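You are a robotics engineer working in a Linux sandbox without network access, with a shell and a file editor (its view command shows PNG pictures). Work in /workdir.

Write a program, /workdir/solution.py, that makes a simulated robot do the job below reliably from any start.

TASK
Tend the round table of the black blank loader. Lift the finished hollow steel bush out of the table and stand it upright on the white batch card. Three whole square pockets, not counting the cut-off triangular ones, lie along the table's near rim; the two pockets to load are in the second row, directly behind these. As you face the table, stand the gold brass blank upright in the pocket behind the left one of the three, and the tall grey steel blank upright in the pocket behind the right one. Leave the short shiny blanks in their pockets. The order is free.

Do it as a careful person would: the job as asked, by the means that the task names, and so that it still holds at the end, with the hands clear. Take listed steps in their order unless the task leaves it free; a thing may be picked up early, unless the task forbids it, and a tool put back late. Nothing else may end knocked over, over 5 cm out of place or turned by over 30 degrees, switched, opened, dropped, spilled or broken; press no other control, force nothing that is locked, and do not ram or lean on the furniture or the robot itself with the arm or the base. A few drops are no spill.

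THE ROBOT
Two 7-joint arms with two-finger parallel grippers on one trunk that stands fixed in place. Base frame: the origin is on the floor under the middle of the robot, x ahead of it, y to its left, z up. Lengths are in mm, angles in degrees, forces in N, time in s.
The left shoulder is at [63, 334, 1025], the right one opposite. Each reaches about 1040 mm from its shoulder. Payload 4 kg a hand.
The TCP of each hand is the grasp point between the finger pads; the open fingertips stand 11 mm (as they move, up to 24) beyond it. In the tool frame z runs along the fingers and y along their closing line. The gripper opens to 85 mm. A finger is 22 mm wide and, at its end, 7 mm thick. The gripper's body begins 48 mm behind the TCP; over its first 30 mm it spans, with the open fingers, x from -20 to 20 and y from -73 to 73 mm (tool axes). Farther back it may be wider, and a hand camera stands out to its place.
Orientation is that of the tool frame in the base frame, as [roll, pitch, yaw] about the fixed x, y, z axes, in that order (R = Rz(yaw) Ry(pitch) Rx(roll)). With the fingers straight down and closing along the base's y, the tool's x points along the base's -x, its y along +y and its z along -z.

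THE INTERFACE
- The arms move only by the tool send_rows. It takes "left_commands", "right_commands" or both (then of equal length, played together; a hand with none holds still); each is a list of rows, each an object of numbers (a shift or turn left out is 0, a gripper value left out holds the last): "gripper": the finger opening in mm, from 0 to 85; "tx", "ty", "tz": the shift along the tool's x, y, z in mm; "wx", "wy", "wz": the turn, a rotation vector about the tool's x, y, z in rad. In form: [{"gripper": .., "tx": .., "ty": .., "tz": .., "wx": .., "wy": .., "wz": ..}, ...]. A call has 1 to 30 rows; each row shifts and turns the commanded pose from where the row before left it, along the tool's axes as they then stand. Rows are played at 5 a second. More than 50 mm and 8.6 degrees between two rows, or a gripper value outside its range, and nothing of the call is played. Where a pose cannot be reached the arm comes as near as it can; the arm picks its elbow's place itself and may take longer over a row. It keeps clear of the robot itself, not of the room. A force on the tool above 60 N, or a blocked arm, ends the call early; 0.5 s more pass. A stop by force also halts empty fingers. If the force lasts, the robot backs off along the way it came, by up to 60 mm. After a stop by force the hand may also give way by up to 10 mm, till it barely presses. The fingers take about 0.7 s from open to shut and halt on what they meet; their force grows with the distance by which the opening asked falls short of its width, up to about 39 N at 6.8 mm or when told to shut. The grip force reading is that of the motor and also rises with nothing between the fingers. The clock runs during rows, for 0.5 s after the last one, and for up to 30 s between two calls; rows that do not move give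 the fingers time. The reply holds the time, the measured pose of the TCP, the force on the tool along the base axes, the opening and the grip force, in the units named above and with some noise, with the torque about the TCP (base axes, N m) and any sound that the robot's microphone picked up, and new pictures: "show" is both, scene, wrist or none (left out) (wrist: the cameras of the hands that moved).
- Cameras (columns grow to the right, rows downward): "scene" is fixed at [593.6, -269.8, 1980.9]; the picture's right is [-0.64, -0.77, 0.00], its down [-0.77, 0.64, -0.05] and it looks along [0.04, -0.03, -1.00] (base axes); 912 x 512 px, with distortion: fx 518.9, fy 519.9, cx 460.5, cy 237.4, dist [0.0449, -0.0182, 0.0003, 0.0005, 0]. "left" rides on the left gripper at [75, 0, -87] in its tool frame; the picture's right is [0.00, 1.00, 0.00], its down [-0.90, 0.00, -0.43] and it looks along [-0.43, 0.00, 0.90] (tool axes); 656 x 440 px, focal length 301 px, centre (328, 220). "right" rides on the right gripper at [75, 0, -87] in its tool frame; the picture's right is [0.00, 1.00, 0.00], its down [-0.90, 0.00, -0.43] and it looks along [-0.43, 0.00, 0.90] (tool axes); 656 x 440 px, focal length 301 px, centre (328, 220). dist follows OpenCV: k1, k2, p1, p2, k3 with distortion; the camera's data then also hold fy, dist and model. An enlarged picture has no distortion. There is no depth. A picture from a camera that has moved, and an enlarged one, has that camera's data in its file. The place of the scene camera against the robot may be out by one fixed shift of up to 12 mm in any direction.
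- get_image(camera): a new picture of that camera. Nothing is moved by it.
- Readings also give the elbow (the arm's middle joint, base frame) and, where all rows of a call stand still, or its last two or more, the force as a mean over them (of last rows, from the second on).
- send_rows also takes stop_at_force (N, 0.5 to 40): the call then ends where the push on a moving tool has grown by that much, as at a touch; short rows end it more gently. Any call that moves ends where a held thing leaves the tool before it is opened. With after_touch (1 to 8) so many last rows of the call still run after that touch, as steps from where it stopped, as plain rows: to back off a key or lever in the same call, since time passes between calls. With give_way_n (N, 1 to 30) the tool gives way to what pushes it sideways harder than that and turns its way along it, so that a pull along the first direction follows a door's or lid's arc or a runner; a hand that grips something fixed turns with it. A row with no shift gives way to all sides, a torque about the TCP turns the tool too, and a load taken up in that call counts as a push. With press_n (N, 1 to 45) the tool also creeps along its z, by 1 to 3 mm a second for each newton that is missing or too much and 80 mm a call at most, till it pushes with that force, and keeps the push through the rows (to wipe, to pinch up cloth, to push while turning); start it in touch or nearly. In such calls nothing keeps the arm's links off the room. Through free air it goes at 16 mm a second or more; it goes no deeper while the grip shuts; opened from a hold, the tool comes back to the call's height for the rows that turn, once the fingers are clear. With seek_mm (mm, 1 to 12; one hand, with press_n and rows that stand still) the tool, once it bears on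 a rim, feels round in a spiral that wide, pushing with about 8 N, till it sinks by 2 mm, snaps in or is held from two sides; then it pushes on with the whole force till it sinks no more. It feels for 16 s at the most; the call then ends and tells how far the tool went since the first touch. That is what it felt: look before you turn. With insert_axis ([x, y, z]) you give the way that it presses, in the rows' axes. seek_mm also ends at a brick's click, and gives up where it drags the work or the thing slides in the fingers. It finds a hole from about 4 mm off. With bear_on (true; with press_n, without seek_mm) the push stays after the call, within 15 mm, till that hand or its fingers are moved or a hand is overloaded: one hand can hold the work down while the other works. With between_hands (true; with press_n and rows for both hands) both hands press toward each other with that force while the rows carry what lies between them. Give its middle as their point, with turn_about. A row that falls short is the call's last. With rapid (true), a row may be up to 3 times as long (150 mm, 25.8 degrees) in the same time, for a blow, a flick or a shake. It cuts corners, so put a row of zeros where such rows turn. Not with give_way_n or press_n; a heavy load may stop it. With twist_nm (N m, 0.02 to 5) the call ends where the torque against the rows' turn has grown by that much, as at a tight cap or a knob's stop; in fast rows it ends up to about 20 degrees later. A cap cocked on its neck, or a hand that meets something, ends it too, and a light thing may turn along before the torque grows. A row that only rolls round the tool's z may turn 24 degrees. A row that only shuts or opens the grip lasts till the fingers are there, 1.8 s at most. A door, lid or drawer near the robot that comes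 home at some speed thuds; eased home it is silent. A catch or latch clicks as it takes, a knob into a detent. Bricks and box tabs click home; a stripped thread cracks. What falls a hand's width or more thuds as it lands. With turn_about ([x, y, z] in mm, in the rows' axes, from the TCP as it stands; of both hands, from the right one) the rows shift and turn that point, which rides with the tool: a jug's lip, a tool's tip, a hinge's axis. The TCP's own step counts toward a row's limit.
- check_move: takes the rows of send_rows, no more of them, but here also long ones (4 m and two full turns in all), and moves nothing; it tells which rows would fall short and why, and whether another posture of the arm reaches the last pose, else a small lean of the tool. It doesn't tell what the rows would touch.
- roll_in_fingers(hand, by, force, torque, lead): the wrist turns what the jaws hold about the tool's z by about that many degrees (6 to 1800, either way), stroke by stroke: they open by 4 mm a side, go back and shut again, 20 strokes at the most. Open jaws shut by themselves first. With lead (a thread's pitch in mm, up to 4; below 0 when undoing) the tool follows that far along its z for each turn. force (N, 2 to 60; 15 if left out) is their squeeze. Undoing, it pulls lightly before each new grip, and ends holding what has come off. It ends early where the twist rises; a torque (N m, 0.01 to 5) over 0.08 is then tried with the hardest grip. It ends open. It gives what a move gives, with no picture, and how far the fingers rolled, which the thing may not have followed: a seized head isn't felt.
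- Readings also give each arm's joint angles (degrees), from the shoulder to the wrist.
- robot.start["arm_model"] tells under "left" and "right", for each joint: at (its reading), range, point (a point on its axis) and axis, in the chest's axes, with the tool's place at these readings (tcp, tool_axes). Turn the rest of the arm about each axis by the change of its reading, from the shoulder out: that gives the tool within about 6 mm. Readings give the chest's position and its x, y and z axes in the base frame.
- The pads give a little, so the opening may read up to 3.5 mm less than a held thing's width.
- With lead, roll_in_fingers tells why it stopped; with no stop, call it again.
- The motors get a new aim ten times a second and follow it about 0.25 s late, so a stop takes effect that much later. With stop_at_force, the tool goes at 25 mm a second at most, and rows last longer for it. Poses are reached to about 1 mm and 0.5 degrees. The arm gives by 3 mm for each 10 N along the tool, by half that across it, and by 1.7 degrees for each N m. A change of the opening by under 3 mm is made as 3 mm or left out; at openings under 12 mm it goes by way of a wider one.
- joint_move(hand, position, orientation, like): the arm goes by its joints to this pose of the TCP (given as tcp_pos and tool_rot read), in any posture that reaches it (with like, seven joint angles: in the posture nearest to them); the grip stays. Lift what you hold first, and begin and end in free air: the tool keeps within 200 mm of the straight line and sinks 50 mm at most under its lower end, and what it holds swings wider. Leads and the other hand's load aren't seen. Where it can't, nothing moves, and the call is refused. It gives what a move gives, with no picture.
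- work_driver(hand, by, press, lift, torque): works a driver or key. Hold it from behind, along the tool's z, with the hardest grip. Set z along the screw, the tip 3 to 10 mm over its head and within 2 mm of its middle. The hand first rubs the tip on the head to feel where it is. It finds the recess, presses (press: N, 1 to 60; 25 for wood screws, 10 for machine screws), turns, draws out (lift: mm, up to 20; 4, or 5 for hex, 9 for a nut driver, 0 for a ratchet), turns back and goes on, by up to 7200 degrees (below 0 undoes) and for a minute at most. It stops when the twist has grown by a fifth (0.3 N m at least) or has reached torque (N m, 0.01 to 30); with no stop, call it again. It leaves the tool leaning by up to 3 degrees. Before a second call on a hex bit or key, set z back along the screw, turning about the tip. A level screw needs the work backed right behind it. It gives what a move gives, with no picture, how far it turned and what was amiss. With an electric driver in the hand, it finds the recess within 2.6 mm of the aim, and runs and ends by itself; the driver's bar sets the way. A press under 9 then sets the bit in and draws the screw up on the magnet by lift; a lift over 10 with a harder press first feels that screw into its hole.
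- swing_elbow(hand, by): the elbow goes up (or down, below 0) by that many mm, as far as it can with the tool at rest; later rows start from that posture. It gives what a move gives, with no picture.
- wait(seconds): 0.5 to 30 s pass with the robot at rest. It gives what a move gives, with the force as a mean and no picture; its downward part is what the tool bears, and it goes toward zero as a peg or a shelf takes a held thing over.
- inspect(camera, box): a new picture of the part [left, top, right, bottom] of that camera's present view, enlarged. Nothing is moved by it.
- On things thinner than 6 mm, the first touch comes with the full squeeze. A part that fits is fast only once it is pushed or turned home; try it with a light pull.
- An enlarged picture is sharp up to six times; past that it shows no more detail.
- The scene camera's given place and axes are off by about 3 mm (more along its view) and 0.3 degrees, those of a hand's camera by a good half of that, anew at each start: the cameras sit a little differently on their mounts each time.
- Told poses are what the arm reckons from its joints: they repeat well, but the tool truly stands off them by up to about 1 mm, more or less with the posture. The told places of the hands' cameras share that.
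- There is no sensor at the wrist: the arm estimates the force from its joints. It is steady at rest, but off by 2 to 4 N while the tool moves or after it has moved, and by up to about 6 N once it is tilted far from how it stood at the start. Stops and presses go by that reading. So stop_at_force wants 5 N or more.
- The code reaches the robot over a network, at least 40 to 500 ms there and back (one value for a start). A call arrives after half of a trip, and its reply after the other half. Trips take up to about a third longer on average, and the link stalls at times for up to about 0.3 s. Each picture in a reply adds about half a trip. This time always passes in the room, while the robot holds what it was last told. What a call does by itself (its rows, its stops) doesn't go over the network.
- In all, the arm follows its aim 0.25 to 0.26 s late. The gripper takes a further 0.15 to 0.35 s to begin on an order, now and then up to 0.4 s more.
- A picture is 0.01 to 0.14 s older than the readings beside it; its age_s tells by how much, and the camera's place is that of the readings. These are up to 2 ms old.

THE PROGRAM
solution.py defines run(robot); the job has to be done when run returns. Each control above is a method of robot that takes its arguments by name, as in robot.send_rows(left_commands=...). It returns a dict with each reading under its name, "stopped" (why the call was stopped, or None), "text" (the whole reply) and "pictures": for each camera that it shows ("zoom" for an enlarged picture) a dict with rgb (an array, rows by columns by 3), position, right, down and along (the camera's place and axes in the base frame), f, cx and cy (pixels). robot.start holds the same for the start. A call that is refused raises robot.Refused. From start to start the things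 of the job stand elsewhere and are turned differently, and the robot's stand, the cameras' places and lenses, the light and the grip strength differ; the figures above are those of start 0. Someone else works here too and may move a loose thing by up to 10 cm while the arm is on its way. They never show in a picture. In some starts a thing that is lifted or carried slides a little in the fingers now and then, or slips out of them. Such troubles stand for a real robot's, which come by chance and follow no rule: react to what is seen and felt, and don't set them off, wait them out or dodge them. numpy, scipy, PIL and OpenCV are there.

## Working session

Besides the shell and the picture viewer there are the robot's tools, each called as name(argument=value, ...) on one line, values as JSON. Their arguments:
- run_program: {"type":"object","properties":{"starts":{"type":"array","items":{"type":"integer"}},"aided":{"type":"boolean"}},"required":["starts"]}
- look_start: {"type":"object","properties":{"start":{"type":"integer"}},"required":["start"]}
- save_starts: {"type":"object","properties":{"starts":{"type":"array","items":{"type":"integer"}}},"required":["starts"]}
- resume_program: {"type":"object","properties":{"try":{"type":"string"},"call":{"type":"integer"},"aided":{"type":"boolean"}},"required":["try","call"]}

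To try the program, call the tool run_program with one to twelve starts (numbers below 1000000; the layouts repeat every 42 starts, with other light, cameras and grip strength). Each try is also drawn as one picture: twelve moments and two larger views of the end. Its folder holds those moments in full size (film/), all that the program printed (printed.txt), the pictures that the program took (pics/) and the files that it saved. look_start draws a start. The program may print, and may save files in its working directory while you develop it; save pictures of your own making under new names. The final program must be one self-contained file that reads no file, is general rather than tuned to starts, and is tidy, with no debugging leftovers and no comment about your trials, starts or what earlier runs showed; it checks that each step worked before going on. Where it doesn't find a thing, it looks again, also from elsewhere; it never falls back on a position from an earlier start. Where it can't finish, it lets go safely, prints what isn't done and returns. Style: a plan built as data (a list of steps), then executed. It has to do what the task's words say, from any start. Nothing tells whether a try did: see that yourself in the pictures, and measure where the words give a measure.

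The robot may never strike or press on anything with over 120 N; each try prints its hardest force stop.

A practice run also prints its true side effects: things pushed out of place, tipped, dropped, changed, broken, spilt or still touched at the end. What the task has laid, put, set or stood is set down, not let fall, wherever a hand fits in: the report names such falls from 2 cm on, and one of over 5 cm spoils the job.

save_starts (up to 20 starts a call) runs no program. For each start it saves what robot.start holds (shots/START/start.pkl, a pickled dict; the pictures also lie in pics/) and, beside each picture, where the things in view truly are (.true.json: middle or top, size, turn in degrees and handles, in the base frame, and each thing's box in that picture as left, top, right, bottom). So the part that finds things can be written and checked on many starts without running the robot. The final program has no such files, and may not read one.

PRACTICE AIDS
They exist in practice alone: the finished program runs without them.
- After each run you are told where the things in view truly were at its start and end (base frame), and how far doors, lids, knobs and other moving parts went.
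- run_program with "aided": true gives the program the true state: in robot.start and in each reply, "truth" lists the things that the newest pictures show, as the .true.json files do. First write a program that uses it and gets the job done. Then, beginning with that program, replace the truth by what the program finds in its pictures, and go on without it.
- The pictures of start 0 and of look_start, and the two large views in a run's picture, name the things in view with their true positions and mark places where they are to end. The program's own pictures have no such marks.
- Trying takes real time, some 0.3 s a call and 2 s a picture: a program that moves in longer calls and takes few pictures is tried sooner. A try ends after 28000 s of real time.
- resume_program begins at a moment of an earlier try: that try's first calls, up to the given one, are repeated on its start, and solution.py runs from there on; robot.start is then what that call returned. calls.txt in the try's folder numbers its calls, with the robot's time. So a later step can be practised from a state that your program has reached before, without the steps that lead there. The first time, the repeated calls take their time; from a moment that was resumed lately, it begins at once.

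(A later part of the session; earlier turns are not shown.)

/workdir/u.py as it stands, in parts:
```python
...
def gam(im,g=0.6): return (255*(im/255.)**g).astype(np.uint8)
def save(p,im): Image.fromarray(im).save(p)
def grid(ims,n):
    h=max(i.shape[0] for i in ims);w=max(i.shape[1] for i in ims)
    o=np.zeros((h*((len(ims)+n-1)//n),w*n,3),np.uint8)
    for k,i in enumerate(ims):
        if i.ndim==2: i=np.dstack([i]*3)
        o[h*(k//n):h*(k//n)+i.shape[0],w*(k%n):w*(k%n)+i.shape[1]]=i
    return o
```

```bash
cd /workdir && wc -l runs/006_start1/log.txt; head -190 runs/006_start1/log.txt | cut -c1-230
```

```text
484 runs/006_start1/log.txt
   4.3 #1 l send 9 [ 340.3  479.7 1199.3] az 0 ln 0 g 85.2 F [-0.5 -0.3 -0.3] q [ -91   26 -103   76   27  109  175]   
  13.1 #2 l join 0 [ 380.3  480.1 1199.9] az -15 ln 45 g 85.2 F [-0.2 -0.1  0.2] q [ 19 -27  49 106 -13  61  50]   
  14.7 #3 r send 4 [ 389.3 -340.1 1200.5] az 56 ln 0 g 85.2 F [ 0.4 -0.5  1.1] q [-63  24 -96  74  24 107 154]   
  22.9 #4 r join 0 [ 429.8 -339.8 1200. ] az 0 ln 50 g 85.2 F [-1.2 -0.1 -1.2] q [ -6 -26   0 117  -7  39   9]   
  22.9     find_loader pic 0 0.66 [ 756.6 -357.     0.1] [ 757. -360.  916.] (1.5s)
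  26.8 #6 r send 6 [-199.3   -0.4  158.9] az -0 ln 42 g 85.2 F [ 0.   0.7 -0.4] q [ -3   1   3 115 -10  22  13]   
  26.8     find_loader pic 1 0.53 [ 757.6 -357.7    0. ] [ 757. -360.  916.] (0.0s)
  26.8     find_card pic 2 0.30 [-158.   387.2] err [ 29.4 -25.5   1. ] (0.2s)
  26.8     find_part pic 2 steel blank 0.32 [-96.1 -81.9   5.3] ax [-0.3 -0.   1. ] err [  71.6 -636.7   71.3] (0.6s)
  26.8     find_part pic 2 brass blank 0.00  (0.0s)
  26.8     find_part pic 2 bush 0.81 [-18.1  95.   15.8] ax [-0.3 -0.   1. ] err [ 0.4  2.3 -0.2] (1.0s)
  31.5 #9 r send 6 [-328.4   18.1  284. ] az -0 ln 50 g 85.2 F [-0.8  1.2 -0.1] q [ -5 -26   0 116  -6  39   7]   
  32.5 #10 r join 0 [-327.8   17.5  284.1] az -0 ln 50 g 85.2 F [-0.8  1.5 -1.5] q [ -5 -25   0 116  -6  40   8]   
  35.0 #11 l send 8 [-269.9  619.3  170.6] az -10 ln 42 g 85.2 F [ 0.  -0.1  0.7] q [  7  -9  -1 122  -4  24   6]   
  35.0     find_card pic 3 1.00 [-188.   411.2] err [-0.6 -1.6  1. ] (0.2s)
  35.0     find_part pic 3 steel blank 0.86 [-168.2  554.2  -66. ] ax [0. 0. 1.] err [-0.9 -0.6  0. ] (0.5s)
  35.0     find_part pic 3 brass blank 0.78 [-187.   679.1  -56. ] ax [0. 0. 1.] err [-0.7 -0.7  0. ] (0.0s)
  35.0     plan_transfer pic 3 right [-168.2  554.2  -96. ]->[  0. -92.   0.] cost 6.4 lean 45 tcp [-6.   0.  45.7] (0.5s)
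  39.1 #13 l send 8 [-377.9  838.5  284. ] az -15 ln 45 g 85.2 F [-0.7 -1.2  0.6] q [ 18 -26  49 106 -15  61  52]   
  40.1 #14 l join 0 [-377.4  837.6  284.3] az -15 ln 45 g 85.2 F [-0.6 -0.8  0.8] q [ 18 -26  49 106 -15  61  52]   
  44.6 #15 r send 17 [-227.7  533.3    6. ] az 20 ln 45 g 85.2 F [-1.5  0.5 -2.1] q [ -99  -46 -137   91  -15   14  -25]   
  46.0 #16 r send 1 [-227.8  533.8    6.7] az 20 ln 45 g 60.4 F [-1.6  1.  -1.9] q [ -99  -46 -137   91  -15   14  -25]   
  46.0     find_part pic 4 steel blank 0.85 [-167.7  557.4  -66. ] ax [0. 0. 1.] err [-0.3  2.6  0. ] (0.0s)
  48.0 #18 r send 4 [-201.8  546.1  -20. ] az 20 ln 45 g 60.4 F [-1.3  1.  -0.1] q [-103  -50 -140   86  -16   13  -24]   
  48.0     find_part pic 5 steel blank 0.83 [-167.7  557.3  -66. ] ax [0. 0. 1.] err [-0.4  2.5  0. ] (0.0s)
  51.1 #20 r send 9 [-173.5  554.9  -50. ] az 20 ln 45 g 60.4 F [-0.2  2.6 -0.6] q [-108  -55 -142   82  -17   12  -24]   
  51.1     find_part pic 6 steel blank 0.83 [-167.5  557.3  -66. ] ax [0. 0. 1.] err [-0.1  2.5  0. ] (0.0s)
  53.6 #22 r send 1 [-173.2  554.8  -49.5] az 20 ln 45 g 39.6 F [ 0.4  0.7 -1. ] q [-107  -55 -142   82  -17   12  -24]   
  55.4 #24 r send 2 [-174.8  551.4  -28.2] az 20 ln 45 g 39.6 F [-0.4 -0.4 -6.1] q [-107  -53 -142   82  -16   14  -23] HELDERR [-0.5  0.4 -1.1] tilt 0/0  
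  55.4     find_held pic 8 0.88 d [ 1.5  0.  -2.5] ang 1.3 (0.3s)
  57.3 #26 r send 1 [-173.2  551.8  -25.2] az 20 ln 44 g 39.6 F [-2.2  0.3 -6.6] q [-108  -52 -142   81  -16   16  -22] HELDERR [-2.3  0.2  1.6] tilt 1/0  
  57.3     find_held pic 9 0.91 d [-0.2  0.  -0.3] ang 0.5 (0.3s)
  59.4 #28 r send 3 [-209.9  509.1  -25.1] az 20 ln 44 g 39.6 F [-0.8  1.1 -6.5] q [-105  -47 -142   94  -16    9  -21] HELDERR [-2.6  0.   1.5] tilt 1/0  
  59.4     find_held pic 10 1.00 d [-1.9  0.  -0.2] ang 3.3 (0.3s)
  61.5 #30 r send 1 [-212.4  507.7  -26.7] az 20 ln 47 g 39.6 F [ 0.6 -0.7 -6.4] q [-103  -47 -141   96  -17    3  -22] HELDERR [-0.2 -0.1  2. ] tilt 2/0  
  61.5     find_held pic 11 0.88 d [0.6 0.  1.2] ang 0.0 (0.3s)
  63.4 #32 r send 2 [-209.3  470.9  -25.2] az 20 ln 47 g 39.6 F [-0.4  0.3 -7.8] q [-107  -44 -144  102  -15   -2  -20] HELDERR [-0.3 -0.3  2.5] tilt 2/0  
  63.4     find_held pic 12 0.91 d [-0.3 -0.   0.6] ang 1.5 (0.3s)
  65.7 #34 r send 2 [-210.1  431.7  -25.5] az 20 ln 47 g 39.6 F [-0.2  1.7 -6.6] q [-111  -40 -147  109  -12   -7  -18] HELDERR [-0.5  0.1  1.7] tilt 2/0  
  65.7     find_held pic 13 0.88 d [1.3 0.  0.2] ang 0.5 (0.3s)
  67.7 #36 r send 2 [-208.9  392.8  -25.8] az 20 ln 47 g 39.6 F [ 1.1  1.  -6.6] q [-117  -37 -151  114   -8  -12  -17] HELDERR [-0.7  0.   2. ] tilt 2/0  
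  67.7     find_held pic 14 0.78 d [ 0.4 -0.   2.5] ang 1.8 (0.3s)
  69.7 #38 r send 1 [-207.1  392.6  -27.3] az 20 ln 45 g 39.6 F [ 0.3 -0.6 -6.5] q [-118  -37 -152  113   -8   -9  -17] HELDERR [-0.4  0.1 -0.7] tilt 0/0  
  69.7     find_held pic 15 0.88 d [ 0.9  0.  -0.7] ang 1.3 (0.3s)
  71.6 #40 r send 2 [-209.7  355.4  -27.8] az 15 ln 45 g 39.6 F [ 0.4  0.9 -6.4] q [-116  -36 -148  116  -10  -10  -18] HELDERR [-1.  -0.  -0.2] tilt 0/0  
  71.6     find_held pic 16 1.00 d [ 2.3  0.  -3. ] ang 2.5 (0.3s)
  73.5 #42 r send 1 [-208.1  356.9  -24.1] az 10 ln 43 g 39.6 F [ 0.8  0.5 -8.3] q [-111  -38 -142  112  -14    0  -20] HELDERR [-3.2  0.   2.5] tilt 3/0  
  73.5     find_held pic 17 0.91 d [0.1 0.  0. ] ang 0.2 (0.4s)
  75.7 #44 r send 2 [-210.8  318.7  -24.6] az 10 ln 43 g 39.6 F [-1.1  0.9 -7.7] q [-116  -34 -145  117  -12   -5  -18] HELDERR [-3.6  0.3  3. ] tilt 3/0  
  75.7     find_held pic 18 1.00 d [ 0.3 -0.  -0.4] ang 2.3 (0.3s)
  78.4 #46 r send 6 [-211.2  202.6  -24.8] az -5 ln 43 g 39.6 F [-0.1  0.9 -6.6] q [-117  -34 -137  124  -15   -6  -21] HELDERR [-3.2 -0.4  3.2] tilt 3/0  
  78.4     find_held pic 19 1.00 d [0.3 0.  0.3] ang 2.0 (0.4s)
  81.3 #48 r send 6 [-210.6   88.5  -24.6] az -25 ln 43 g 39.6 F [-0.3 -0.2 -7.7] q [-118  -37 -126  125  -22   -1  -26] HELDERR [-2.3 -0.3  3. ] tilt 3/0  
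  81.3     find_held pic 20 1.00 d [-0.2  0.   0.7] ang 0.0 (0.4s)
  84.1 #50 r send 6 [-210.4  -29.9  -23.6] az -25 ln 43 g 39.6 F [-0.1  0.1 -7.1] q [-150  -28 -143  131   -5  -14  -22] HELDERR [-2.7 -0.   3. ] tilt 3/0  
  84.1     find_held pic 21 1.00 d [-0.2  0.   0.5] ang 1.0 (0.4s)
  86.3 #52 r send 3 [-210.1  -87.8  -24.2] az -25 ln 43 g 39.6 F [-0.3  0.7 -7.4] q [-165  -27 -148  132   11  -17  -28] HELDERR [-2.9 -0.3  2.6] tilt 3/0  
  86.3     find_held pic 22 1.00 d [ 0.8 -0.   0.3] ang 2.3 (0.4s)
  90.3 #54 r send 8 [-156.   -88.3   51.9] az -20 ln 57 g 39.6 F [-0.6 -0.1 -8.4] q [-160  -26 -141  130   11  -28  -33] HELDERR [-2.5  0.5  2.5] tilt 13/15  
  90.3     find_held pic 23 1.00 d [-0.6  0.  -0.3] ang 0.0 (0.4s)
  93.7 #56 r send 5 [-105.   -88.8   50.5] az -20 ln 57 g 39.6 F [-0.9 -0.6 -8.8] q [-161  -30 -143  121   12  -23  -37] HELDERR [-2.2  0.   2.9] tilt 13/15  
  93.7     find_held pic 24 1.00 d [-0.8  0.  -0.6] ang 0.5 (0.4s)
  95.9 #58 r send 3 [-66.4 -89.3  59.5] az -20 ln 57 g 39.6 F [-1.2  0.1 -9.9] q [-162  -32 -145  114   13  -17  -39] HELDERR [-3.1  0.2  2.1] tilt 13/15  
  95.9     find_held pic 25 1.00 d [-1.   0.  -0.3] ang 0.5 (0.4s)
  98.1 #60 r send 3 [-26.7 -88.8  70.4] az -20 ln 57 g 39.6 F [-1.6 -0.1 -9.1] q [-165  -34 -148  106   14  -12  -40] HELDERR [-3.5 -0.6  2.4] tilt 13/15  
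  98.1     find_held pic 26 1.00 d [-1.8 -0.  -0.3] ang 1.5 (0.4s)
 100.1 #62 r send 2 [-27.8 -88.6  70.6] az -20 ln 58 g 39.6 F [-0.6 -0.7 -8. ] q [-163  -34 -146  107   13  -14  -40] HELDERR [-0.9 -0.3  3. ] tilt 14/15  
 100.1     find_held pic 27 1.00 d [-0.1  0.  -0.5] ang 0.8 (0.4s)
 102.1 #64 r send 2 [-25.3 -89.   70.8] az -20 ln 58 g 39.6 F [-0.2  0.2 -7.6] q [-164  -35 -146  106   14  -14  -40] HELDERR [-1.5 -0.2  3. ] tilt 14/15  
 102.1     find_held pic 28 1.00 d [-0.4  0.   0. ] ang 0.8 (0.3s)
 105.7 #66 r send 10 [-18.6 -89.   43.9] az -20 ln 58 g 39.6 F [-1.9  0.5 -5.4] q [-164  -39 -146  106   12  -18  -41] HELDERR [-1.4 -0.1  2.8] tilt 14/15  
 105.7     find_held pic 29 1.00 d [-0.1  0.   0.2] ang 0.2 (0.4s)
 108.0 #68 r send 2 [-19.3 -89.   43.8] az -20 ln 59 g 39.6 F [-2.4  0.9 -3.8] q [-163  -39 -145  107   12  -19  -41] HELDERR [-0.8  0.2  2.6] tilt 15/15 STOP and): the force on the tool changed by a 
 108.0     find_held pic 30 1.00 d [ 0.1  0.  -0. ] ang 0.0 (0.4s)
 110.3 #70 r send 1 [-18.3 -88.9  43.9] az -20 ln 58 g 60.0 F [-0.7  0.  -2.7] q [-164  -39 -146  106   13  -18  -41] HELDERR [-1.5 -0.3  2.9] tilt 15/15  
 112.5 #71 r send 7 [-81.  -65.6  86.3] az -20 ln 58 g 60.0 F [-0.8 -0.1 -3.5] q [-154  -29 -139  116   11  -15  -38]   
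 112.5     find_card pic 31 0.21 [-122.8 -286.6] err [  65.  -699.4    1. ] (0.0s)
 112.5     find_part pic 31 steel blank 0.77 [ -7.3 -89.5  29.1] ax [-0.3 -0.   1. ] err [2.3 1.7 0.1] (0.0s)
 112.5     plan_transfer pic 31 right [-13.   95.   -3.5]->[-203.  -50.  -96.] cost 8.0 lean 45 tcp [-6.   0.  45.7] (0.3s)
 115.4 #73 r send 6 [-96.8 111.5  80.4] az -12 ln 59 g 60.0 F [ 0.3  0.5 -3.4] q [-122  -36 -124  116   -2  -12  -37]   
 117.0 #74 r send 1 [-96.5 111.6  80.2] az -12 ln 59 g 52.0 F [-0.4  1.2 -2.3] q [-122  -36 -124  116   -2  -12  -37]   
 117.0     find_part pic 32 bush 0.80 [-17.1  94.9  16.1] ax [-0.3 -0.   1. ] err [1.5 2.2 0.1] (0.1s)
 118.9 #76 r send 3 [-63.7 104.6  60.1] az -12 ln 59 g 52.4 F [ 0.6  0.9 -1.8] q [-130  -39 -130  112   -1  -14  -38]   
 118.9     find_part pic 33 bush 0.78 [-17.3  94.6  16.1] ax [-0.3 -0.   1. ] err [1.3 1.9 0.1] (0.1s)
 122.0 #78 r send 9 [-29.2  96.   39.7] az -12 ln 59 g 52.4 F [-2.2  0.5 -2.5] q [-136  -43 -134  108    1  -15  -40]   
 122.0     find_part pic 34 bush 0.83 [-17.3  94.   16.1] ax [-0.3 -0.   1. ] err [1.3 1.3 0.1] (0.1s)
 124.3 #80 r send 1 [-29.2  95.6  39.5] az -12 ln 59 g 31.6 F [-2.  -0.6 -1.6] q [-136  -43 -134  108    1  -16  -40]   
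 126.7 #82 r send 6 [-17.8  92.9  45.1] az -12 ln 59 g 31.6 F [-1.5  0.3 -3.8] q [-138  -43 -135  106    2  -14  -40] HELDERR [-1.2  0.1  0.5] tilt 15/15  
 126.7     find_held pic 36 1.00 d [ 0.1  0.  -0.4] ang 0.0 (0.5s)
 129.6 #84 r send 5 [-24.5  93.2  67.9] az -12 ln 59 g 31.6 F [-2.2 -0.6 -2.7] q [-136  -40 -134  106    2  -11  -39] HELDERR [-1.3 -0.2  0.8] tilt 15/15  
 129.6     find_held pic 37 1.00 d [-0.1  0.  -0.9] ang 0.0 (0.5s)
 132.5 #86 r send 6 [-88.4  92.8  50.3] az -12 ln 59 g 31.6 F [-0.7  1.3 -4.2] q [-129  -38 -130  118   -2  -19  -36] HELDERR [-1.6  0.2  0.5] tilt 15/15  
 132.5     find_held pic 38 1.00 d [ 0.   0.  -1.7] ang 1.0 (0.5s)
 135.4 #88 r send 6 [-151.4   93.3   33.1] az -16 ln 60 g 31.6 F [-0.1  1.  -3.8] q [-118  -40 -122  127  -11  -22  -38] HELDERR [-1.6  0.2  0.6] tilt 15/15  
 135.4     find_held pic 39 1.00 d [ 0.1  0.  -1. ] ang 0.0 (0.4s)
 138.6 #90 r send 8 [-208.2   95.1  -26.1] az -25 ln 45 g 31.6 F [-0.8 -1.  -3.2] q [-116  -40 -124  126  -13   -4  -37] HELDERR [-1.1 -0.2  0.8] tilt 0/0  
 138.6     find_held pic 40 0.98 d [ 0.9 -0.  -1.2] ang 1.8 (0.4s)
 140.8 #92 r send 2 [-208.3   94.6  -38.6] az -25 ln 45 g 31.6 F [-0.7  0.4 -2.3] q [-117  -41 -126  126  -13   -6  -38] HELDERR [-1.3  0.3  0.3] tilt 0/0  
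 140.8     find_held pic 41 0.98 d [-0.   0.  -0.9] ang 0.0 (0.4s)
 143.7 #94 r send 6 [-207.6  -11.2  -38.7] az -35 ln 45 g 31.6 F [-1.  -0.1 -4.3] q [-132  -40 -128  128  -11   -8  -37] HELDERR [-1.1 -0.2  0.5] tilt 0/0  
 143.7     find_held pic 42 0.98 d [ 0.1  0.  -0.9] ang 0.0 (0.5s)
 145.9 #96 r send 2 [-207.8  -46.1  -37.8] az -35 ln 45 g 31.6 F [-0.6  1.8 -3.6] q [-140  -37 -132  129   -6  -12  -36] HELDERR [-0.9 -0.1  0.6] tilt 0/0  
 145.9     find_held pic 43 0.98 d [-0.1  0.  -1. ] ang 0.0 (0.5s)
 148.8 #98 r send 6 [-207.2  -46.7  -50.9] az -35 ln 45 g 31.6 F [0.8 0.6 2.9] q [-141  -39 -133  130   -6  -15  -37] HELDERR [-0.5 -0.3  0.6] tilt 0/0  
 148.8     find_held pic 44 0.98 d [-0.  0. -1.] ang 0.0 (0.4s)
 151.0 #100 r send 2 [-207.3  -46.9  -50.9] az -35 ln 45 g 31.6 F [-0.2  0.2 -2.3] q [-141  -39 -133  130   -6  -15  -37] HELDERR [-0.6 -0.1  0.6] tilt 0/0 STOP and): the force on the tool changed by a 
 151.0     find_held pic 45 0.98 d [-0.   0.  -1.1] ang 0.0 (0.4s)
 153.6 #102 r send 1 [-207.4  -46.   -50.8] az -35 ln 45 g 51.6 F [ 0.1  0.6 -1. ] q [-140  -40 -133  130   -7  -14  -37] HELDERR [-1.   1.1  0.5] tilt 0/0  
 155.8 #103 r send 7 [-254.3  -12.7    6. ] az -35 ln 45 g 51.6 F [-0.1 -0.7 -3.7] q [-119  -32 -115  133  -10   -3  -34]   
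 155.8     find_card pic 46 0.47 [-213.9  -11.8] err [ -26.3 -424.6    1. ] (0.0s)
 155.8     find_part pic 46 bush 0.89 [-201.3  -47.5  -76. ] ax [0. 0. 1.] err [1.3 0.7 0. ] (0.0s)
 155.8     plan_transfer pic 46 right [-187.   679.1  -96. ]->[ 0. 92.  0.] cost 4.7 lean 45 tcp [-6.   0.  45.7] (0.6s)
 161.5 #105 r send 19 [-238.8  643.3    6.5] az 35 ln 45 g 51.6 F [-0.3 -0.2 -0.2] q [-108  -49 -153   77   -6   16  -20]   
 161.5     find_part pic 47 brass blank 0.68 [-186.5  681.8  -56. ] ax [0. 0. 1.] err [-0.2  2.   0. ] (0.0s)
 163.6 #107 r send 4 [-216.1  661.3  -20.5] az 35 ln 45 g 51.6 F [-1.4  0.4  0.3] q [-111  -53 -155   72   -8   16  -20]   
 163.6     find_part pic 48 brass blank 0.63 [-186.9  682.   -56. ] ax [0. 0. 1.] err [-0.6  2.2  0. ] (0.0s)
 166.6 #109 r send 9 [-191.7  678.9  -50.1] az 35 ln 45 g 51.6 F [-1.2 -0.3 -1.7] q [-113  -59 -156   65   -9   16  -19]   
 166.6     find_part pic 49 brass blank 0.83 [-186.8  682.7  -56. ] ax [0. 0. 1.] err [-0.5  2.9  0. ] (0.0s)
 169.2 #111 r send 1 [-191.3  678.7  -49.7] az 35 ln 45 g 29.6 F [ 0.6 -0.9 -1.3] q [-113  -59 -155   65   -9   17  -20]   
 171.6 #113 r send 2 [-191.7  676.3  -27.5] az 35 ln 45 g 29.6 F [ 1.4  1.9 -4.8] q [-113  -57 -155   65   -9   19  -19] HELDERR [-1.6  0.1 -0.8] tilt 0/0  
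 171.6     find_held pic 51 0.97 d [ 1.   0.  -1.7] ang 0.5 (0.5s)
 175.3 #115 r send 6 [-207.3  563.8  -29.7] az 35 ln 45 g 29.6 F [-1.8  2.  -6.2] q [-118  -45 -161   90   -7    2  -11] HELDERR [-0.9  0.2 -0.6] tilt 0/0  
 175.3     find_held pic 52 0.88 d [-0.   0.   1.5] ang 0.0 (0.4s)
 177.6 #117 r send 3 [-207.8  505.1  -28.7] az 30 ln 45 g 29.6 F [ 0.9  1.4 -6.6] q [-118  -42 -158   99   -8   -2  -12] HELDERR [-0.6  0.1 -0.5] tilt 0/0  
 177.6     find_held pic 53 0.95 d [-0.1  0.  -0.2] ang 0.7 (0.4s)
 179.6 #119 r send 2 [-208.4  465.3  -28.2] az 30 ln 45 g 29.6 F [-0.6  0.9 -6.6] q [-124  -38 -162  105   -6   -6  -10] HELDERR [-1.1  0.1 -0. ] tilt 0/0  
 179.6     find_held pic 54 0.86 d [ 0.7  0.  -1.5] ang 0.0 (0.4s)
 181.8 #121 r send 2 [-207.3  426.3  -28.6] az 25 ln 45 g 29.6 F [ 0.2  1.1 -4.4] q [-122  -37 -158  110   -8   -8  -12] HELDERR [-1.2  0.6 -0.7] tilt 0/0  
 181.8     find_held pic 55 0.92 d [ 0.3  0.  -1.1] ang 0.0 (0.4s)
 183.8 #123 r send 2 [-208.   386.9  -28.6] az 20 ln 45 g 29.6 F [ 0.3  0.7 -6.4] q [-119  -36 -153  113  -10   -8  -14] HELDERR [-0.8  0.3 -0.6] tilt 0/0  
 183.8     find_held pic 56 0.89 d [-0.4  0.  -1. ] ang 0.0 (0.4s)
 185.9 #125 r send 2 [-208.4  348.4  -27.8] az 10 ln 45 g 29.6 F [-1.3  0.7 -7. ] q [-111  -38 -142  115  -18   -6  -17] HELDERR [-0.6  0.5 -0.4] tilt 0/0  
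 185.9     find_held pic 57 0.69 d [ 1.8  0.  -4. ] ang 2.0 (0.4s)
 187.8 #127 r send 1 [-206.5  348.   -24.3] az 10 ln 43 g 29.6 F [-0.3  0.5 -6.2] q [-112  -37 -142  113  -17   -2  -16] HELDERR [-3.1  0.1  3.3] tilt 2/0  
 187.8     find_held pic 58 1.00 d [-0.3  0.   1.5] ang 0.0 (0.4s)
 190.6 #129 r send 6 [-210.3  232.5  -23.4] az 0 ln 43 g 29.6 F [-0.6  0.6 -5.9] q [-119  -32 -141  123  -16   -8  -17] HELDERR [-2.4  0.3  3.4] tilt 2/0  
 190.6     find_held pic 59 0.44 d [-8.5  0.   6.3] ang 12.5 (0.4s)
 192.6 #131 r send 2 [-220.   232.4  -29.7] az -5 ln 55 g 29.6 F [-0.5  0.9 -8. ] q [-106  -44 -134  130  -29  -24  -23] HELDERR [ 6.  -0.1 -1.4] tilt 10/0  
 192.6     find_held pic 60 1.00 d [ 8.6 -0.  -3.1] ang 12.0 (0.4s)
 194.6 #133 r send 2 [-210.5  231.5  -26.3] az -5 ln 44 g 29.6 F [-0.3 -0.9 -7.6] q [-112  -37 -134  122  -23   -4  -18] HELDERR [-1.5 -0.3  1.8] tilt 2/0  
 194.6     find_held pic 61 0.37 d [-6.9  0.   1. ] ang 14.5 (0.4s)
 196.4 #135 r send 1 [-209.2  226.   -25.2] az -5 ln 44 g 29.6 F [ 1.2 -0.7 -5.1] q [-113  -36 -135  122  -22   -5  -18] HELDERR [-1.8  0.2  2.7] tilt 2/0  
 196.4     find_held pic 62 0.50 d [-7.2  0.   3.3] ang 10.7 (0.4s)
 198.5 #137 r send 2 [-217.2  226.9  -28.5] az -10 ln 54 g 29.6 F [-1.2  1.2 -8.1] q [-101  -46 -127  126  -33  -16  -24] HELDERR [ 5.6 -0.1 -0.2] tilt 9/0  
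 198.5     find_held pic 63 0.88 d [18.9  0.   3. ] ang 29.0 (0.4s)
 201.4 #139 r send 6 [-218.1  225.9   16.1] az -8 ln 54 g 29.6 F [ 0.  -0.3 -6.4] q [ -97  -40 -120  126  -28  -10  -18] HELDERR [-13.2   0.7   4.1] tilt 9/29  
 201.4     find_held pic 64 0.95 d [ 0.1  0.  -0.8] ang 0.2 (0.4s)
 204.6 #141 r send 8 [-213.6  225.    25.5] az -5 ln 25 g 29.6 F [ 0.   0.1 -7.3] q [-117  -30 -128  104  -24   34   -8] HELDERR [-13.5  -0.    3.8] tilt 20/0  
 204.6     find_held pic 65 0.45 d [-14.9   0.    4.9] ang 25.0 (0.4s)
 207.5 #143 r send 6 [-214.   224.6   71. ] az -5 ln 25 g 29.6 F [-0.4  1.7 -5.3] q [-113  -28 -123  100  -20   42  -10] HELDERR [ 2.  -0.6  0.2] tilt 20/25  
 207.5     find_held pic 66 0.61 d [-1.8 -0.   0.5] ang 1.5 (0.4s)
 210.4 #145 r send 6 [-214.6  224.8  116.2] az -4 ln 25 g 29.6 F [-1.1  0.2 -6.5] q [-111  -25 -120   95  -18   49  -12] HELDERR [ 4.7  0.2 -1. ] tilt 20/27  
 210.4     find_held pic 67 0.45 d [-0.   0.   1.5] ang 0.0 (0.4s)
 212.8 #147 r send 4 [-216.4  224.6  115.9] az -5 ln 52 g 29.6 F [ 0.5  1.  -8.2] q [ -85  -30 -102  118  -13    9  -24] HELDERR [ 4.3 -0.3 -0.9] tilt 7/0  
 212.8     find_held pic 68 0.87 d [ 4.8 -0.  -0.7] ang 6.5 (0.4s)
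 216.9 #149 r send 12 [-211.6  224.4  -28.1] az -5 ln 45 g 29.6 F [-1.5  1.1 -7.1] q [-112  -37 -133  124  -15   -8  -26] HELDERR [-0.7 -0.2  0.5] tilt 0/0  
 216.9     find_held pic 69 0.49 d [-8.1 -0.   4.7] ang 12.0 (0.4s)
 218.9 #151 r send 2 [-219.3  225.7  -30.9] az -10 ln 57 g 29.6 F [-1.2 -0.2 -6.8] q [ -98  -51 -124  128  -28  -18  -33] HELDERR [ 7.8  0.1 -3. ] tilt 12/0  
 218.9     find_held pic 70 0.87 d [ 9.8  0.  -4.7] ang 12.5 (0.4s)
 221.0 #153 r send 2 [-209.   223.2  -25.4] az -5 ln 45 g 29.6 F [ 0.2 -0.6 -6. ] q [-112  -37 -133  123  -14   -7  -27] HELDERR [-1.7 -0.   1.8] tilt 0/0  
 221.0     find_held pic 71 0.56 d [-4.2 -0.   2. ] ang 6.0 (0.4s)
 222.8 #155 r send 1 [-214.3  224.1  -27.8] az -5 ln 51 g 29.6 F [-1.4  0.2 -7.7] q [-108  -41 -131  128  -17  -17  -29] HELDERR [ 3.2  0.2 -0.1] tilt 6/0  
 222.8     find_held pic 72 0.67 d [ 6.1  0.  -5.6] ang 6.3 (0.4s)
 224.7 #157 r send 1 [-208.6  222.9  -21.6] az -5 ln 44 g 29.6 F [-0.5  1.3 -6.9] q [-112  -36 -133  123  -13   -6  -27] HELDERR [-2.3  0.3  6.2] tilt 1/0  
 224.7     find_held pic 73 0.55 d [-7.1  0.   7.1] ang 8.8 (0.4s)
 227.0 #159 r send 2 [-215.2  223.7  -28.6] az -10 ln 53 g 29.6 F [-0.6  2.6 -6.4] q [-101  -47 -125  126  -23  -13  -33] HELDERR [ 4.6  0.1 -0. ] tilt 8/0  
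 227.0     find_held pic 74 0.91 d [ 6.3  0.  -0.6] ang 9.5 (0.4s)
 229.0 #161 r send 2 [-207.8  222.4  -26. ] az -5 ln 44 g 29.6 F [ 0.7 -0.7 -6. ] q [-114  -36 -134  123  -12   -6  -27] HELDERR [-1.  -0.2  0.1] tilt 1/0  
 229.0     find_held pic 75 0.33 d [-7.8  0.   5.2] ang 11.0 (0.4s)
 230.8 #163 r send 1 [-209.4  225.1  -27.2] az -5 ln 44 g 29.6 F [-0.3  1.7 -6.1] q [-113  -36 -134  123  -13   -6  -28] HELDERR [-1.5  0.1  1.3] tilt 1/0  
 230.8     find_held pic 76 0.52 d [-7.2  0.   2.2] ang 11.0 (0.4s)
 232.8 #165 r send 2 [-217.3  226.8  -28.8] az -10 ln 55 g 29.6 F [ 1.2 -0.2 -9. ] q [ -99  -49 -124  127  -24  -15  -34] HELDERR [ 5.7 -0.  -0.2] tilt 10/0  
 232.8     find_held pic 77 0.60 d [20.3 -0.  -0.6] ang 29.5 (0.4s)
 235.8 #167 r send 6 [-217.4  224.9   16.2] az -7 ln 55 g 29.6 F [-0.3  0.1 -5.8] q [ -96  -42 -118  127  -19  -11  -29] HELDERR [-12.4  -0.3   7.4] tilt 10/30  
 235.8     find_held pic 78 0.91 d [1.  0.  5.8] ang 0.0 (0.4s)
 238.6 #169 r send 6 [-218.2  224.7   61.2] az -7 ln 55 g 29.6 F [-0.6  0.1 -7.7] q [ -90  -38 -110  124  -18   -3  -26] HELDERR [-13.6  -0.1   1.7] tilt 10/30  
 238.6     find_held pic 79 0.94 d [-0.1  0.  -0.7] ang 0.0 (0.4s)
 241.9 #171 r send 8 [-214.8  224.4   70.6] az -5 ln 25 g 29.6 F [ 0.4  0.4 -8.1] q [-115  -26 -127  100  -17   41  -13] HELDERR [-13.7   0.6   1.5] tilt 20/0  
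 241.9     find_held pic 80 0.48 d [-14.4   0.    2.6] ang 22.0 (0.4s)
 244.8 #173 r send 6 [-214.8  223.7  115.3] az -5 ln 25 g 29.6 F [ 0.3  0.  -5.3] q [-113  -24 -123   95  -15   48  -15] HELDERR [ 1.3  0.3 -1.3] tilt 20/22  
 244.8     find_held pic 81 0.65 d [-3.5 -0.  -0.2] ang 6.0 (0.4s)
 247.6 #175 r send 6 [-214.9  223.5  161.1] az -5 ln 25 g 29.6 F [ 0.   2.4 -5.9] q [-112  -22 -122   88  -12   56  -16] HELDERR [ 4.8  0.5 -0.4] tilt 20/28  
 247.6     find_held pic 82 0.48 d [-2.2  0.   1.3] ang 2.8 (0.4s)
 250.5 #177 r send 6 [-214.7  223.9  207.1] az -5 ln 25 g 29.6 F [-0.5  0.3 -6.7] q [-112  -21 -120   81  -11   64  -16] HELDERR [ 7.   0.1 -1.5] tilt 20/31  
 250.5     find_held pic 83 0.49 d [-0.1  0.   0.5] ang 0.2 (0.4s)
 253.7 #179 r send 8 [-217.3  223.9  206.8] az -5 ln 56 g 29.6 F [-0.9 -0.9 -5.9] q [-72 -23 -91 112  15  19 -46] HELDERR [ 6.7  0.4 -0.4] tilt 11/0  
 253.7     find_held pic 84 0.92 d [ 8.1  0.  -1.1] ang 11.0 (0.4s)
 260.2 #181 r send 24 [-208.3  223.   -27.7] az -5 ln 45 g 29.6 F [ 0.4  0.7 -6.2] q [-110  -39 -130  124    6   -8  -48] HELDERR [-1.2  0.2  0.4] tilt 0/0  
 260.2     find_held pic 85 0.53 d [-3.6  0.   0.6] ang 5.5 (0.4s)
 262.1 #183 r send 1 [-212.5  222.9  -28.1] az -5 ln 50 g 29.6 F [ 0.3  1.6 -6.5] q [-104  -44 -123  127    5  -16  -53] HELDERR [ 2.1  0.3 -0. ] tilt 5/0  
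```

```bash
cd /workdir && cat > sq.py <<'E'
from u import *
import sys,glob
def Q(d,i):
    c=pickle.load(open(f'{d}/q{int(i):03d}.pkl','rb')); c['rgb']=cv2.imdecode(c['rgb'],1); return c
if __name__=='__main__':
    ims=[]
    for d,idx in zip(sys.argv[1::2],sys.argv[2::2]):
        for i in idx.split(','):
            im=np.ascontiguousarray(gam(Q('runs/'+d,i)['rgb'],.75))
            if im.shape[1]!=656: im=np.ascontiguousarray(cv2.resize(im,(656,int(656*im.shape[0]/im.shape[1])))[:440])
            cv2.putText(im,d+' '+i,(5,20),0,.6,(255,255,0),2); ims.append(im)
    save('v/a.png',grid(ims,3 if len(ims)>4 else 2))
E
python sq.py 006_start1 7,8,16,22,50,57,59,60,63; sed -n 190,330p runs/006_start1/log.txt | grep -v find_held | cut -c1-200 | tail -50
```

```text
 400.8 #252 l send 8 [-270.1  619.   170. ] az -10 ln 42 g 85.2 F [0.5 0.3 2. ] q [  7  -9  -1 122  -4  24   5]   
 400.8     find_card pic 108 1.00 [-187.6  411.6] err [-0.2 -1.2  1. ] (0.2s)
 400.8     find_part pic 108 brass blank 0.15 [-220.2  268.5  -56. ] ax [0. 0. 1.] err [-9.7 42.6  0. ] (0.0s)
 403.9 #254 l send 8 [-377.7  837.6  284. ] az -15 ln 45 g 85.2 F [ 1.1 -0.4  0.7] q [ 18 -26  49 106 -14  61  52]   
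 404.8 #255 l join 0 [-377.3  837.5  283.7] az -15 ln 45 g 85.2 F [ 1.1 -0.6  0.6] q [ 18 -26  48 106 -14  61  52]   
 407.7 #256 r send 8 [-298.   249.7  130.1] az 24 ln 48 g 85.2 F [-0.4  1.2 -3.2] q [-35  -4 -64 129  13   4 -18]   
 407.7     find_card pic 109 0.99 [-188.   416.1] err [-0.6  3.3  1. ] (0.2s)
 407.7     find_part pic 109 brass blank 0.62 [-210.8  229.2  -56. ] ax [0. 0. 1.] err [-0.3  3.4  0. ] (0.1s)
 407.7     plan_transfer pic 109 right [-210.8  229.2  -96. ]->[ 0. 92.  0.] cost 4.1 lean 45 tcp [-6.   0.  45.7] (0.3s)
 411.7 #258 r send 6 [-270.1  240.6    6.4] az -10 ln 45 g 85.2 F [-1.  -0.3 -2.6] q [ -89  -38 -116  124    9    5  -61]   
 413.2 #259 r send 1 [-270.3  240.5    6.4] az -10 ln 45 g 50.0 F [-1.  -0.3 -2.6] q [ -89  -38 -116  124    9    5  -61]   
 413.2     find_part pic 110 brass blank 0.63 [-209.4  228.5  -56. ] ax [0. 0. 1.] err [1.1 2.7 0. ] (0.0s)
 415.1 #261 r send 3 [-243.1  234.4  -21.3] az -10 ln 45 g 50.0 F [-1.4 -0.6 -1.9] q [ -98  -41 -122  124    9    0  -60]   
 415.1     find_part pic 111 brass blank 0.29 [-209.4  228.3  -56. ] ax [0. 0. 1.] err [1.1 2.5 0. ] (0.0s)
 415.1     find_part pic 111 brass blank 0.29 [-209.5  228.3  -56. ] ax [0. 0. 1.] err [1.  2.5 0. ] (0.1s)
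 417.2 #263 r send 4 [-272.   239.7    6.5] az -10 ln 45 g 50.0 F [ 0.2  1.5 -2.8] q [ -89  -37 -116  125    8    5  -60]   
 417.2 PRINT brass blank to the left pocket: the brass blank is not where it was
 420.4 #264 r send 9 [-199.6   -0.1  160.1] az -0 ln 42 g 50.0 F [-0.1 -0.1 -2.6] q [-152   -3 -141  114  -22   24   27]   
 422.0 #265 r send 1 [-199.7    0.2  159.8] az -0 ln 42 g 85.2 F [-0.1  0.3 -2.7] q [-152   -3 -141  114  -22   24   27]   
 422.0     find_card pic 112 0.34 [-214.2  -56.4] err [ -26.6 -469.2    1. ] (0.2s)
 422.0     find_part pic 112 brass blank 0.16 [-201.4  263.6  -56. ] ax [0. 0. 1.] err [ 9.1 37.8  0. ] (0.0s)
 424.6 #267 r send 6 [-328.5   17.2  285. ] az 0 ln 50 g 85.2 F [-1.9  1.4 -2.5] q [-147   28 -158  116   26   42  -21]   
 432.8 #268 r join 0 [-327.3   18.3  283.5] az -0 ln 50 g 85.2 F [-1.7  1.3 -0.3] q [ -6 -26  -1 117  -6  39   8]   
 435.2 #269 l send 8 [-269.7  620.   170.1] az -10 ln 42 g 85.2 F [ 0.  -0.3 -0.6] q [  6  -8  -1 122  -5  25   6]   
 435.2     find_card pic 113 1.00 [-187.2  411.6] err [ 0.2 -1.2  1. ] (0.2s)
 435.2     find_part pic 113 brass blank 0.16 [-219.6  267.3  -56. ] ax [0. 0. 1.] err [-9.1 41.5  0. ] (0.0s)
 438.3 #271 l send 8 [-376.9  838.3  284.2] az -16 ln 45 g 85.2 F [-0.2 -0.8  0.7] q [ 17 -25  49 105 -16  62  54]   
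 439.4 #272 l join 0 [-377.1  838.4  284.1] az -15 ln 45 g 85.2 F [-0.3 -1.1  0.9] q [ 19 -26  49 106 -14  61  51]   
 442.1 #273 r send 8 [-301.3  250.4  131.1] az 25 ln 48 g 85.2 F [-0.5 -0.5 -0.4] q [-24  -4 -53 129  10   5 -15]   
 442.1     find_card pic 114 0.99 [-187.6  416.1] err [-0.2  3.3  1. ] (0.2s)
 442.1     find_part pic 114 brass blank 0.60 [-211.2  229.1  -56. ] ax [0. 0. 1.] err [-0.7  3.2  0. ] (0.1s)
 442.1     plan_transfer pic 114 right [-211.2  229.1  -96. ]->[ 0. 92.  0.] cost 4.1 lean 45 tcp [-6.   0.  45.7] (0.3s)
 447.1 #275 r send 6 [-273.4  240.5    6.5] az -10 ln 45 g 85.2 F [-1.5  1.3 -1.8] q [ -86  -40 -111  125  -32    6  -20]   
 448.7 #276 r send 1 [-273.4  240.4    6.6] az -10 ln 45 g 50.0 F [-1.4  1.3 -1.9] q [ -86  -40 -111  125  -32    6  -20]   
 448.7     find_part pic 115 brass blank 0.63 [-209.3  228.4  -56. ] ax [0. 0. 1.] err [1.2 2.6 0. ] (0.0s)
 450.7 #278 r send 4 [-244.5  235.1  -20.7] az -10 ln 45 g 50.0 F [-0.7  0.6 -1.7] q [ -98  -41 -122  124  -32    0  -19]   
 450.7     find_part pic 116 brass blank 0.29 [-209.5  228.3  -56. ] ax [0. 0. 1.] err [1.  2.5 0. ] (0.0s)
 450.7     find_part pic 116 brass blank 0.29 [-209.4  228.3  -56. ] ax [0. 0. 1.] err [1.1 2.5 0. ] (0.1s)
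 453.0 #280 r send 4 [-273.6  239.7    7.1] az -10 ln 45 g 50.0 F [-1.3  1.  -1.8] q [ -86  -40 -111  125  -32    6  -20]   
 453.0 PRINT brass blank to the left pocket: the brass blank is not where it was
 455.7 #281 r send 9 [-200.    -1.4  160.4] az 0 ln 42 g 50.0 F [-2.3 -0.5 -1.9] q [-134   -5 -120  113  -29   26   34]   
 457.2 #282 r send 1 [-199.5   -0.5  160.7] az 0 ln 42 g 85.2 F [-2.3  0.1 -2. ] q [-134   -5 -120  113  -29   26   34]   
 457.2     find_card pic 117 0.31 [-157.6  387.6] err [ 29.8 -25.2   1. ] (0.2s)
 457.2     find_part pic 117 brass blank 0.24 [-198.3  242.9  -56. ] ax [0. 0. 1.] err [12.2 17.1  0. ] (0.1s)
 460.7 #284 r send 6 [-327.7   17.8  284.7] az -0 ln 50 g 85.2 F [-1.3  0.6 -3.8] q [-144   28 -158  116   28   43  -24]   
 468.6 #285 r join 0 [-327.8   18.2  284.2] az -0 ln 50 g 85.2 F [-0.8 -0.3 -1.6] q [ -6 -26  -1 117  -7  39   9]   
 471.0 #286 l send 8 [-269.3  619.9  169.4] az -9 ln 42 g 85.2 F [-0.1  1.  -0.6] q [  5  -8  -2 122  -3  25   4]   
 471.0     find_card pic 118 1.00 [-187.2  411.2] err [ 0.2 -1.6  1. ] (0.2s)
 471.0     find_part pic 118 brass blank 0.15 [-220.9  272.2  -56. ] ax [0. 0. 1.] err [-10.4  46.4   0. ] (0.1s)
 474.1 #288 l send 8 [-377.8  837.6  283.4] az -15 ln 45 g 85.2 F [ 1.1 -0.9  0.4] q [ 18 -27  49 106 -14  61  52]   
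```

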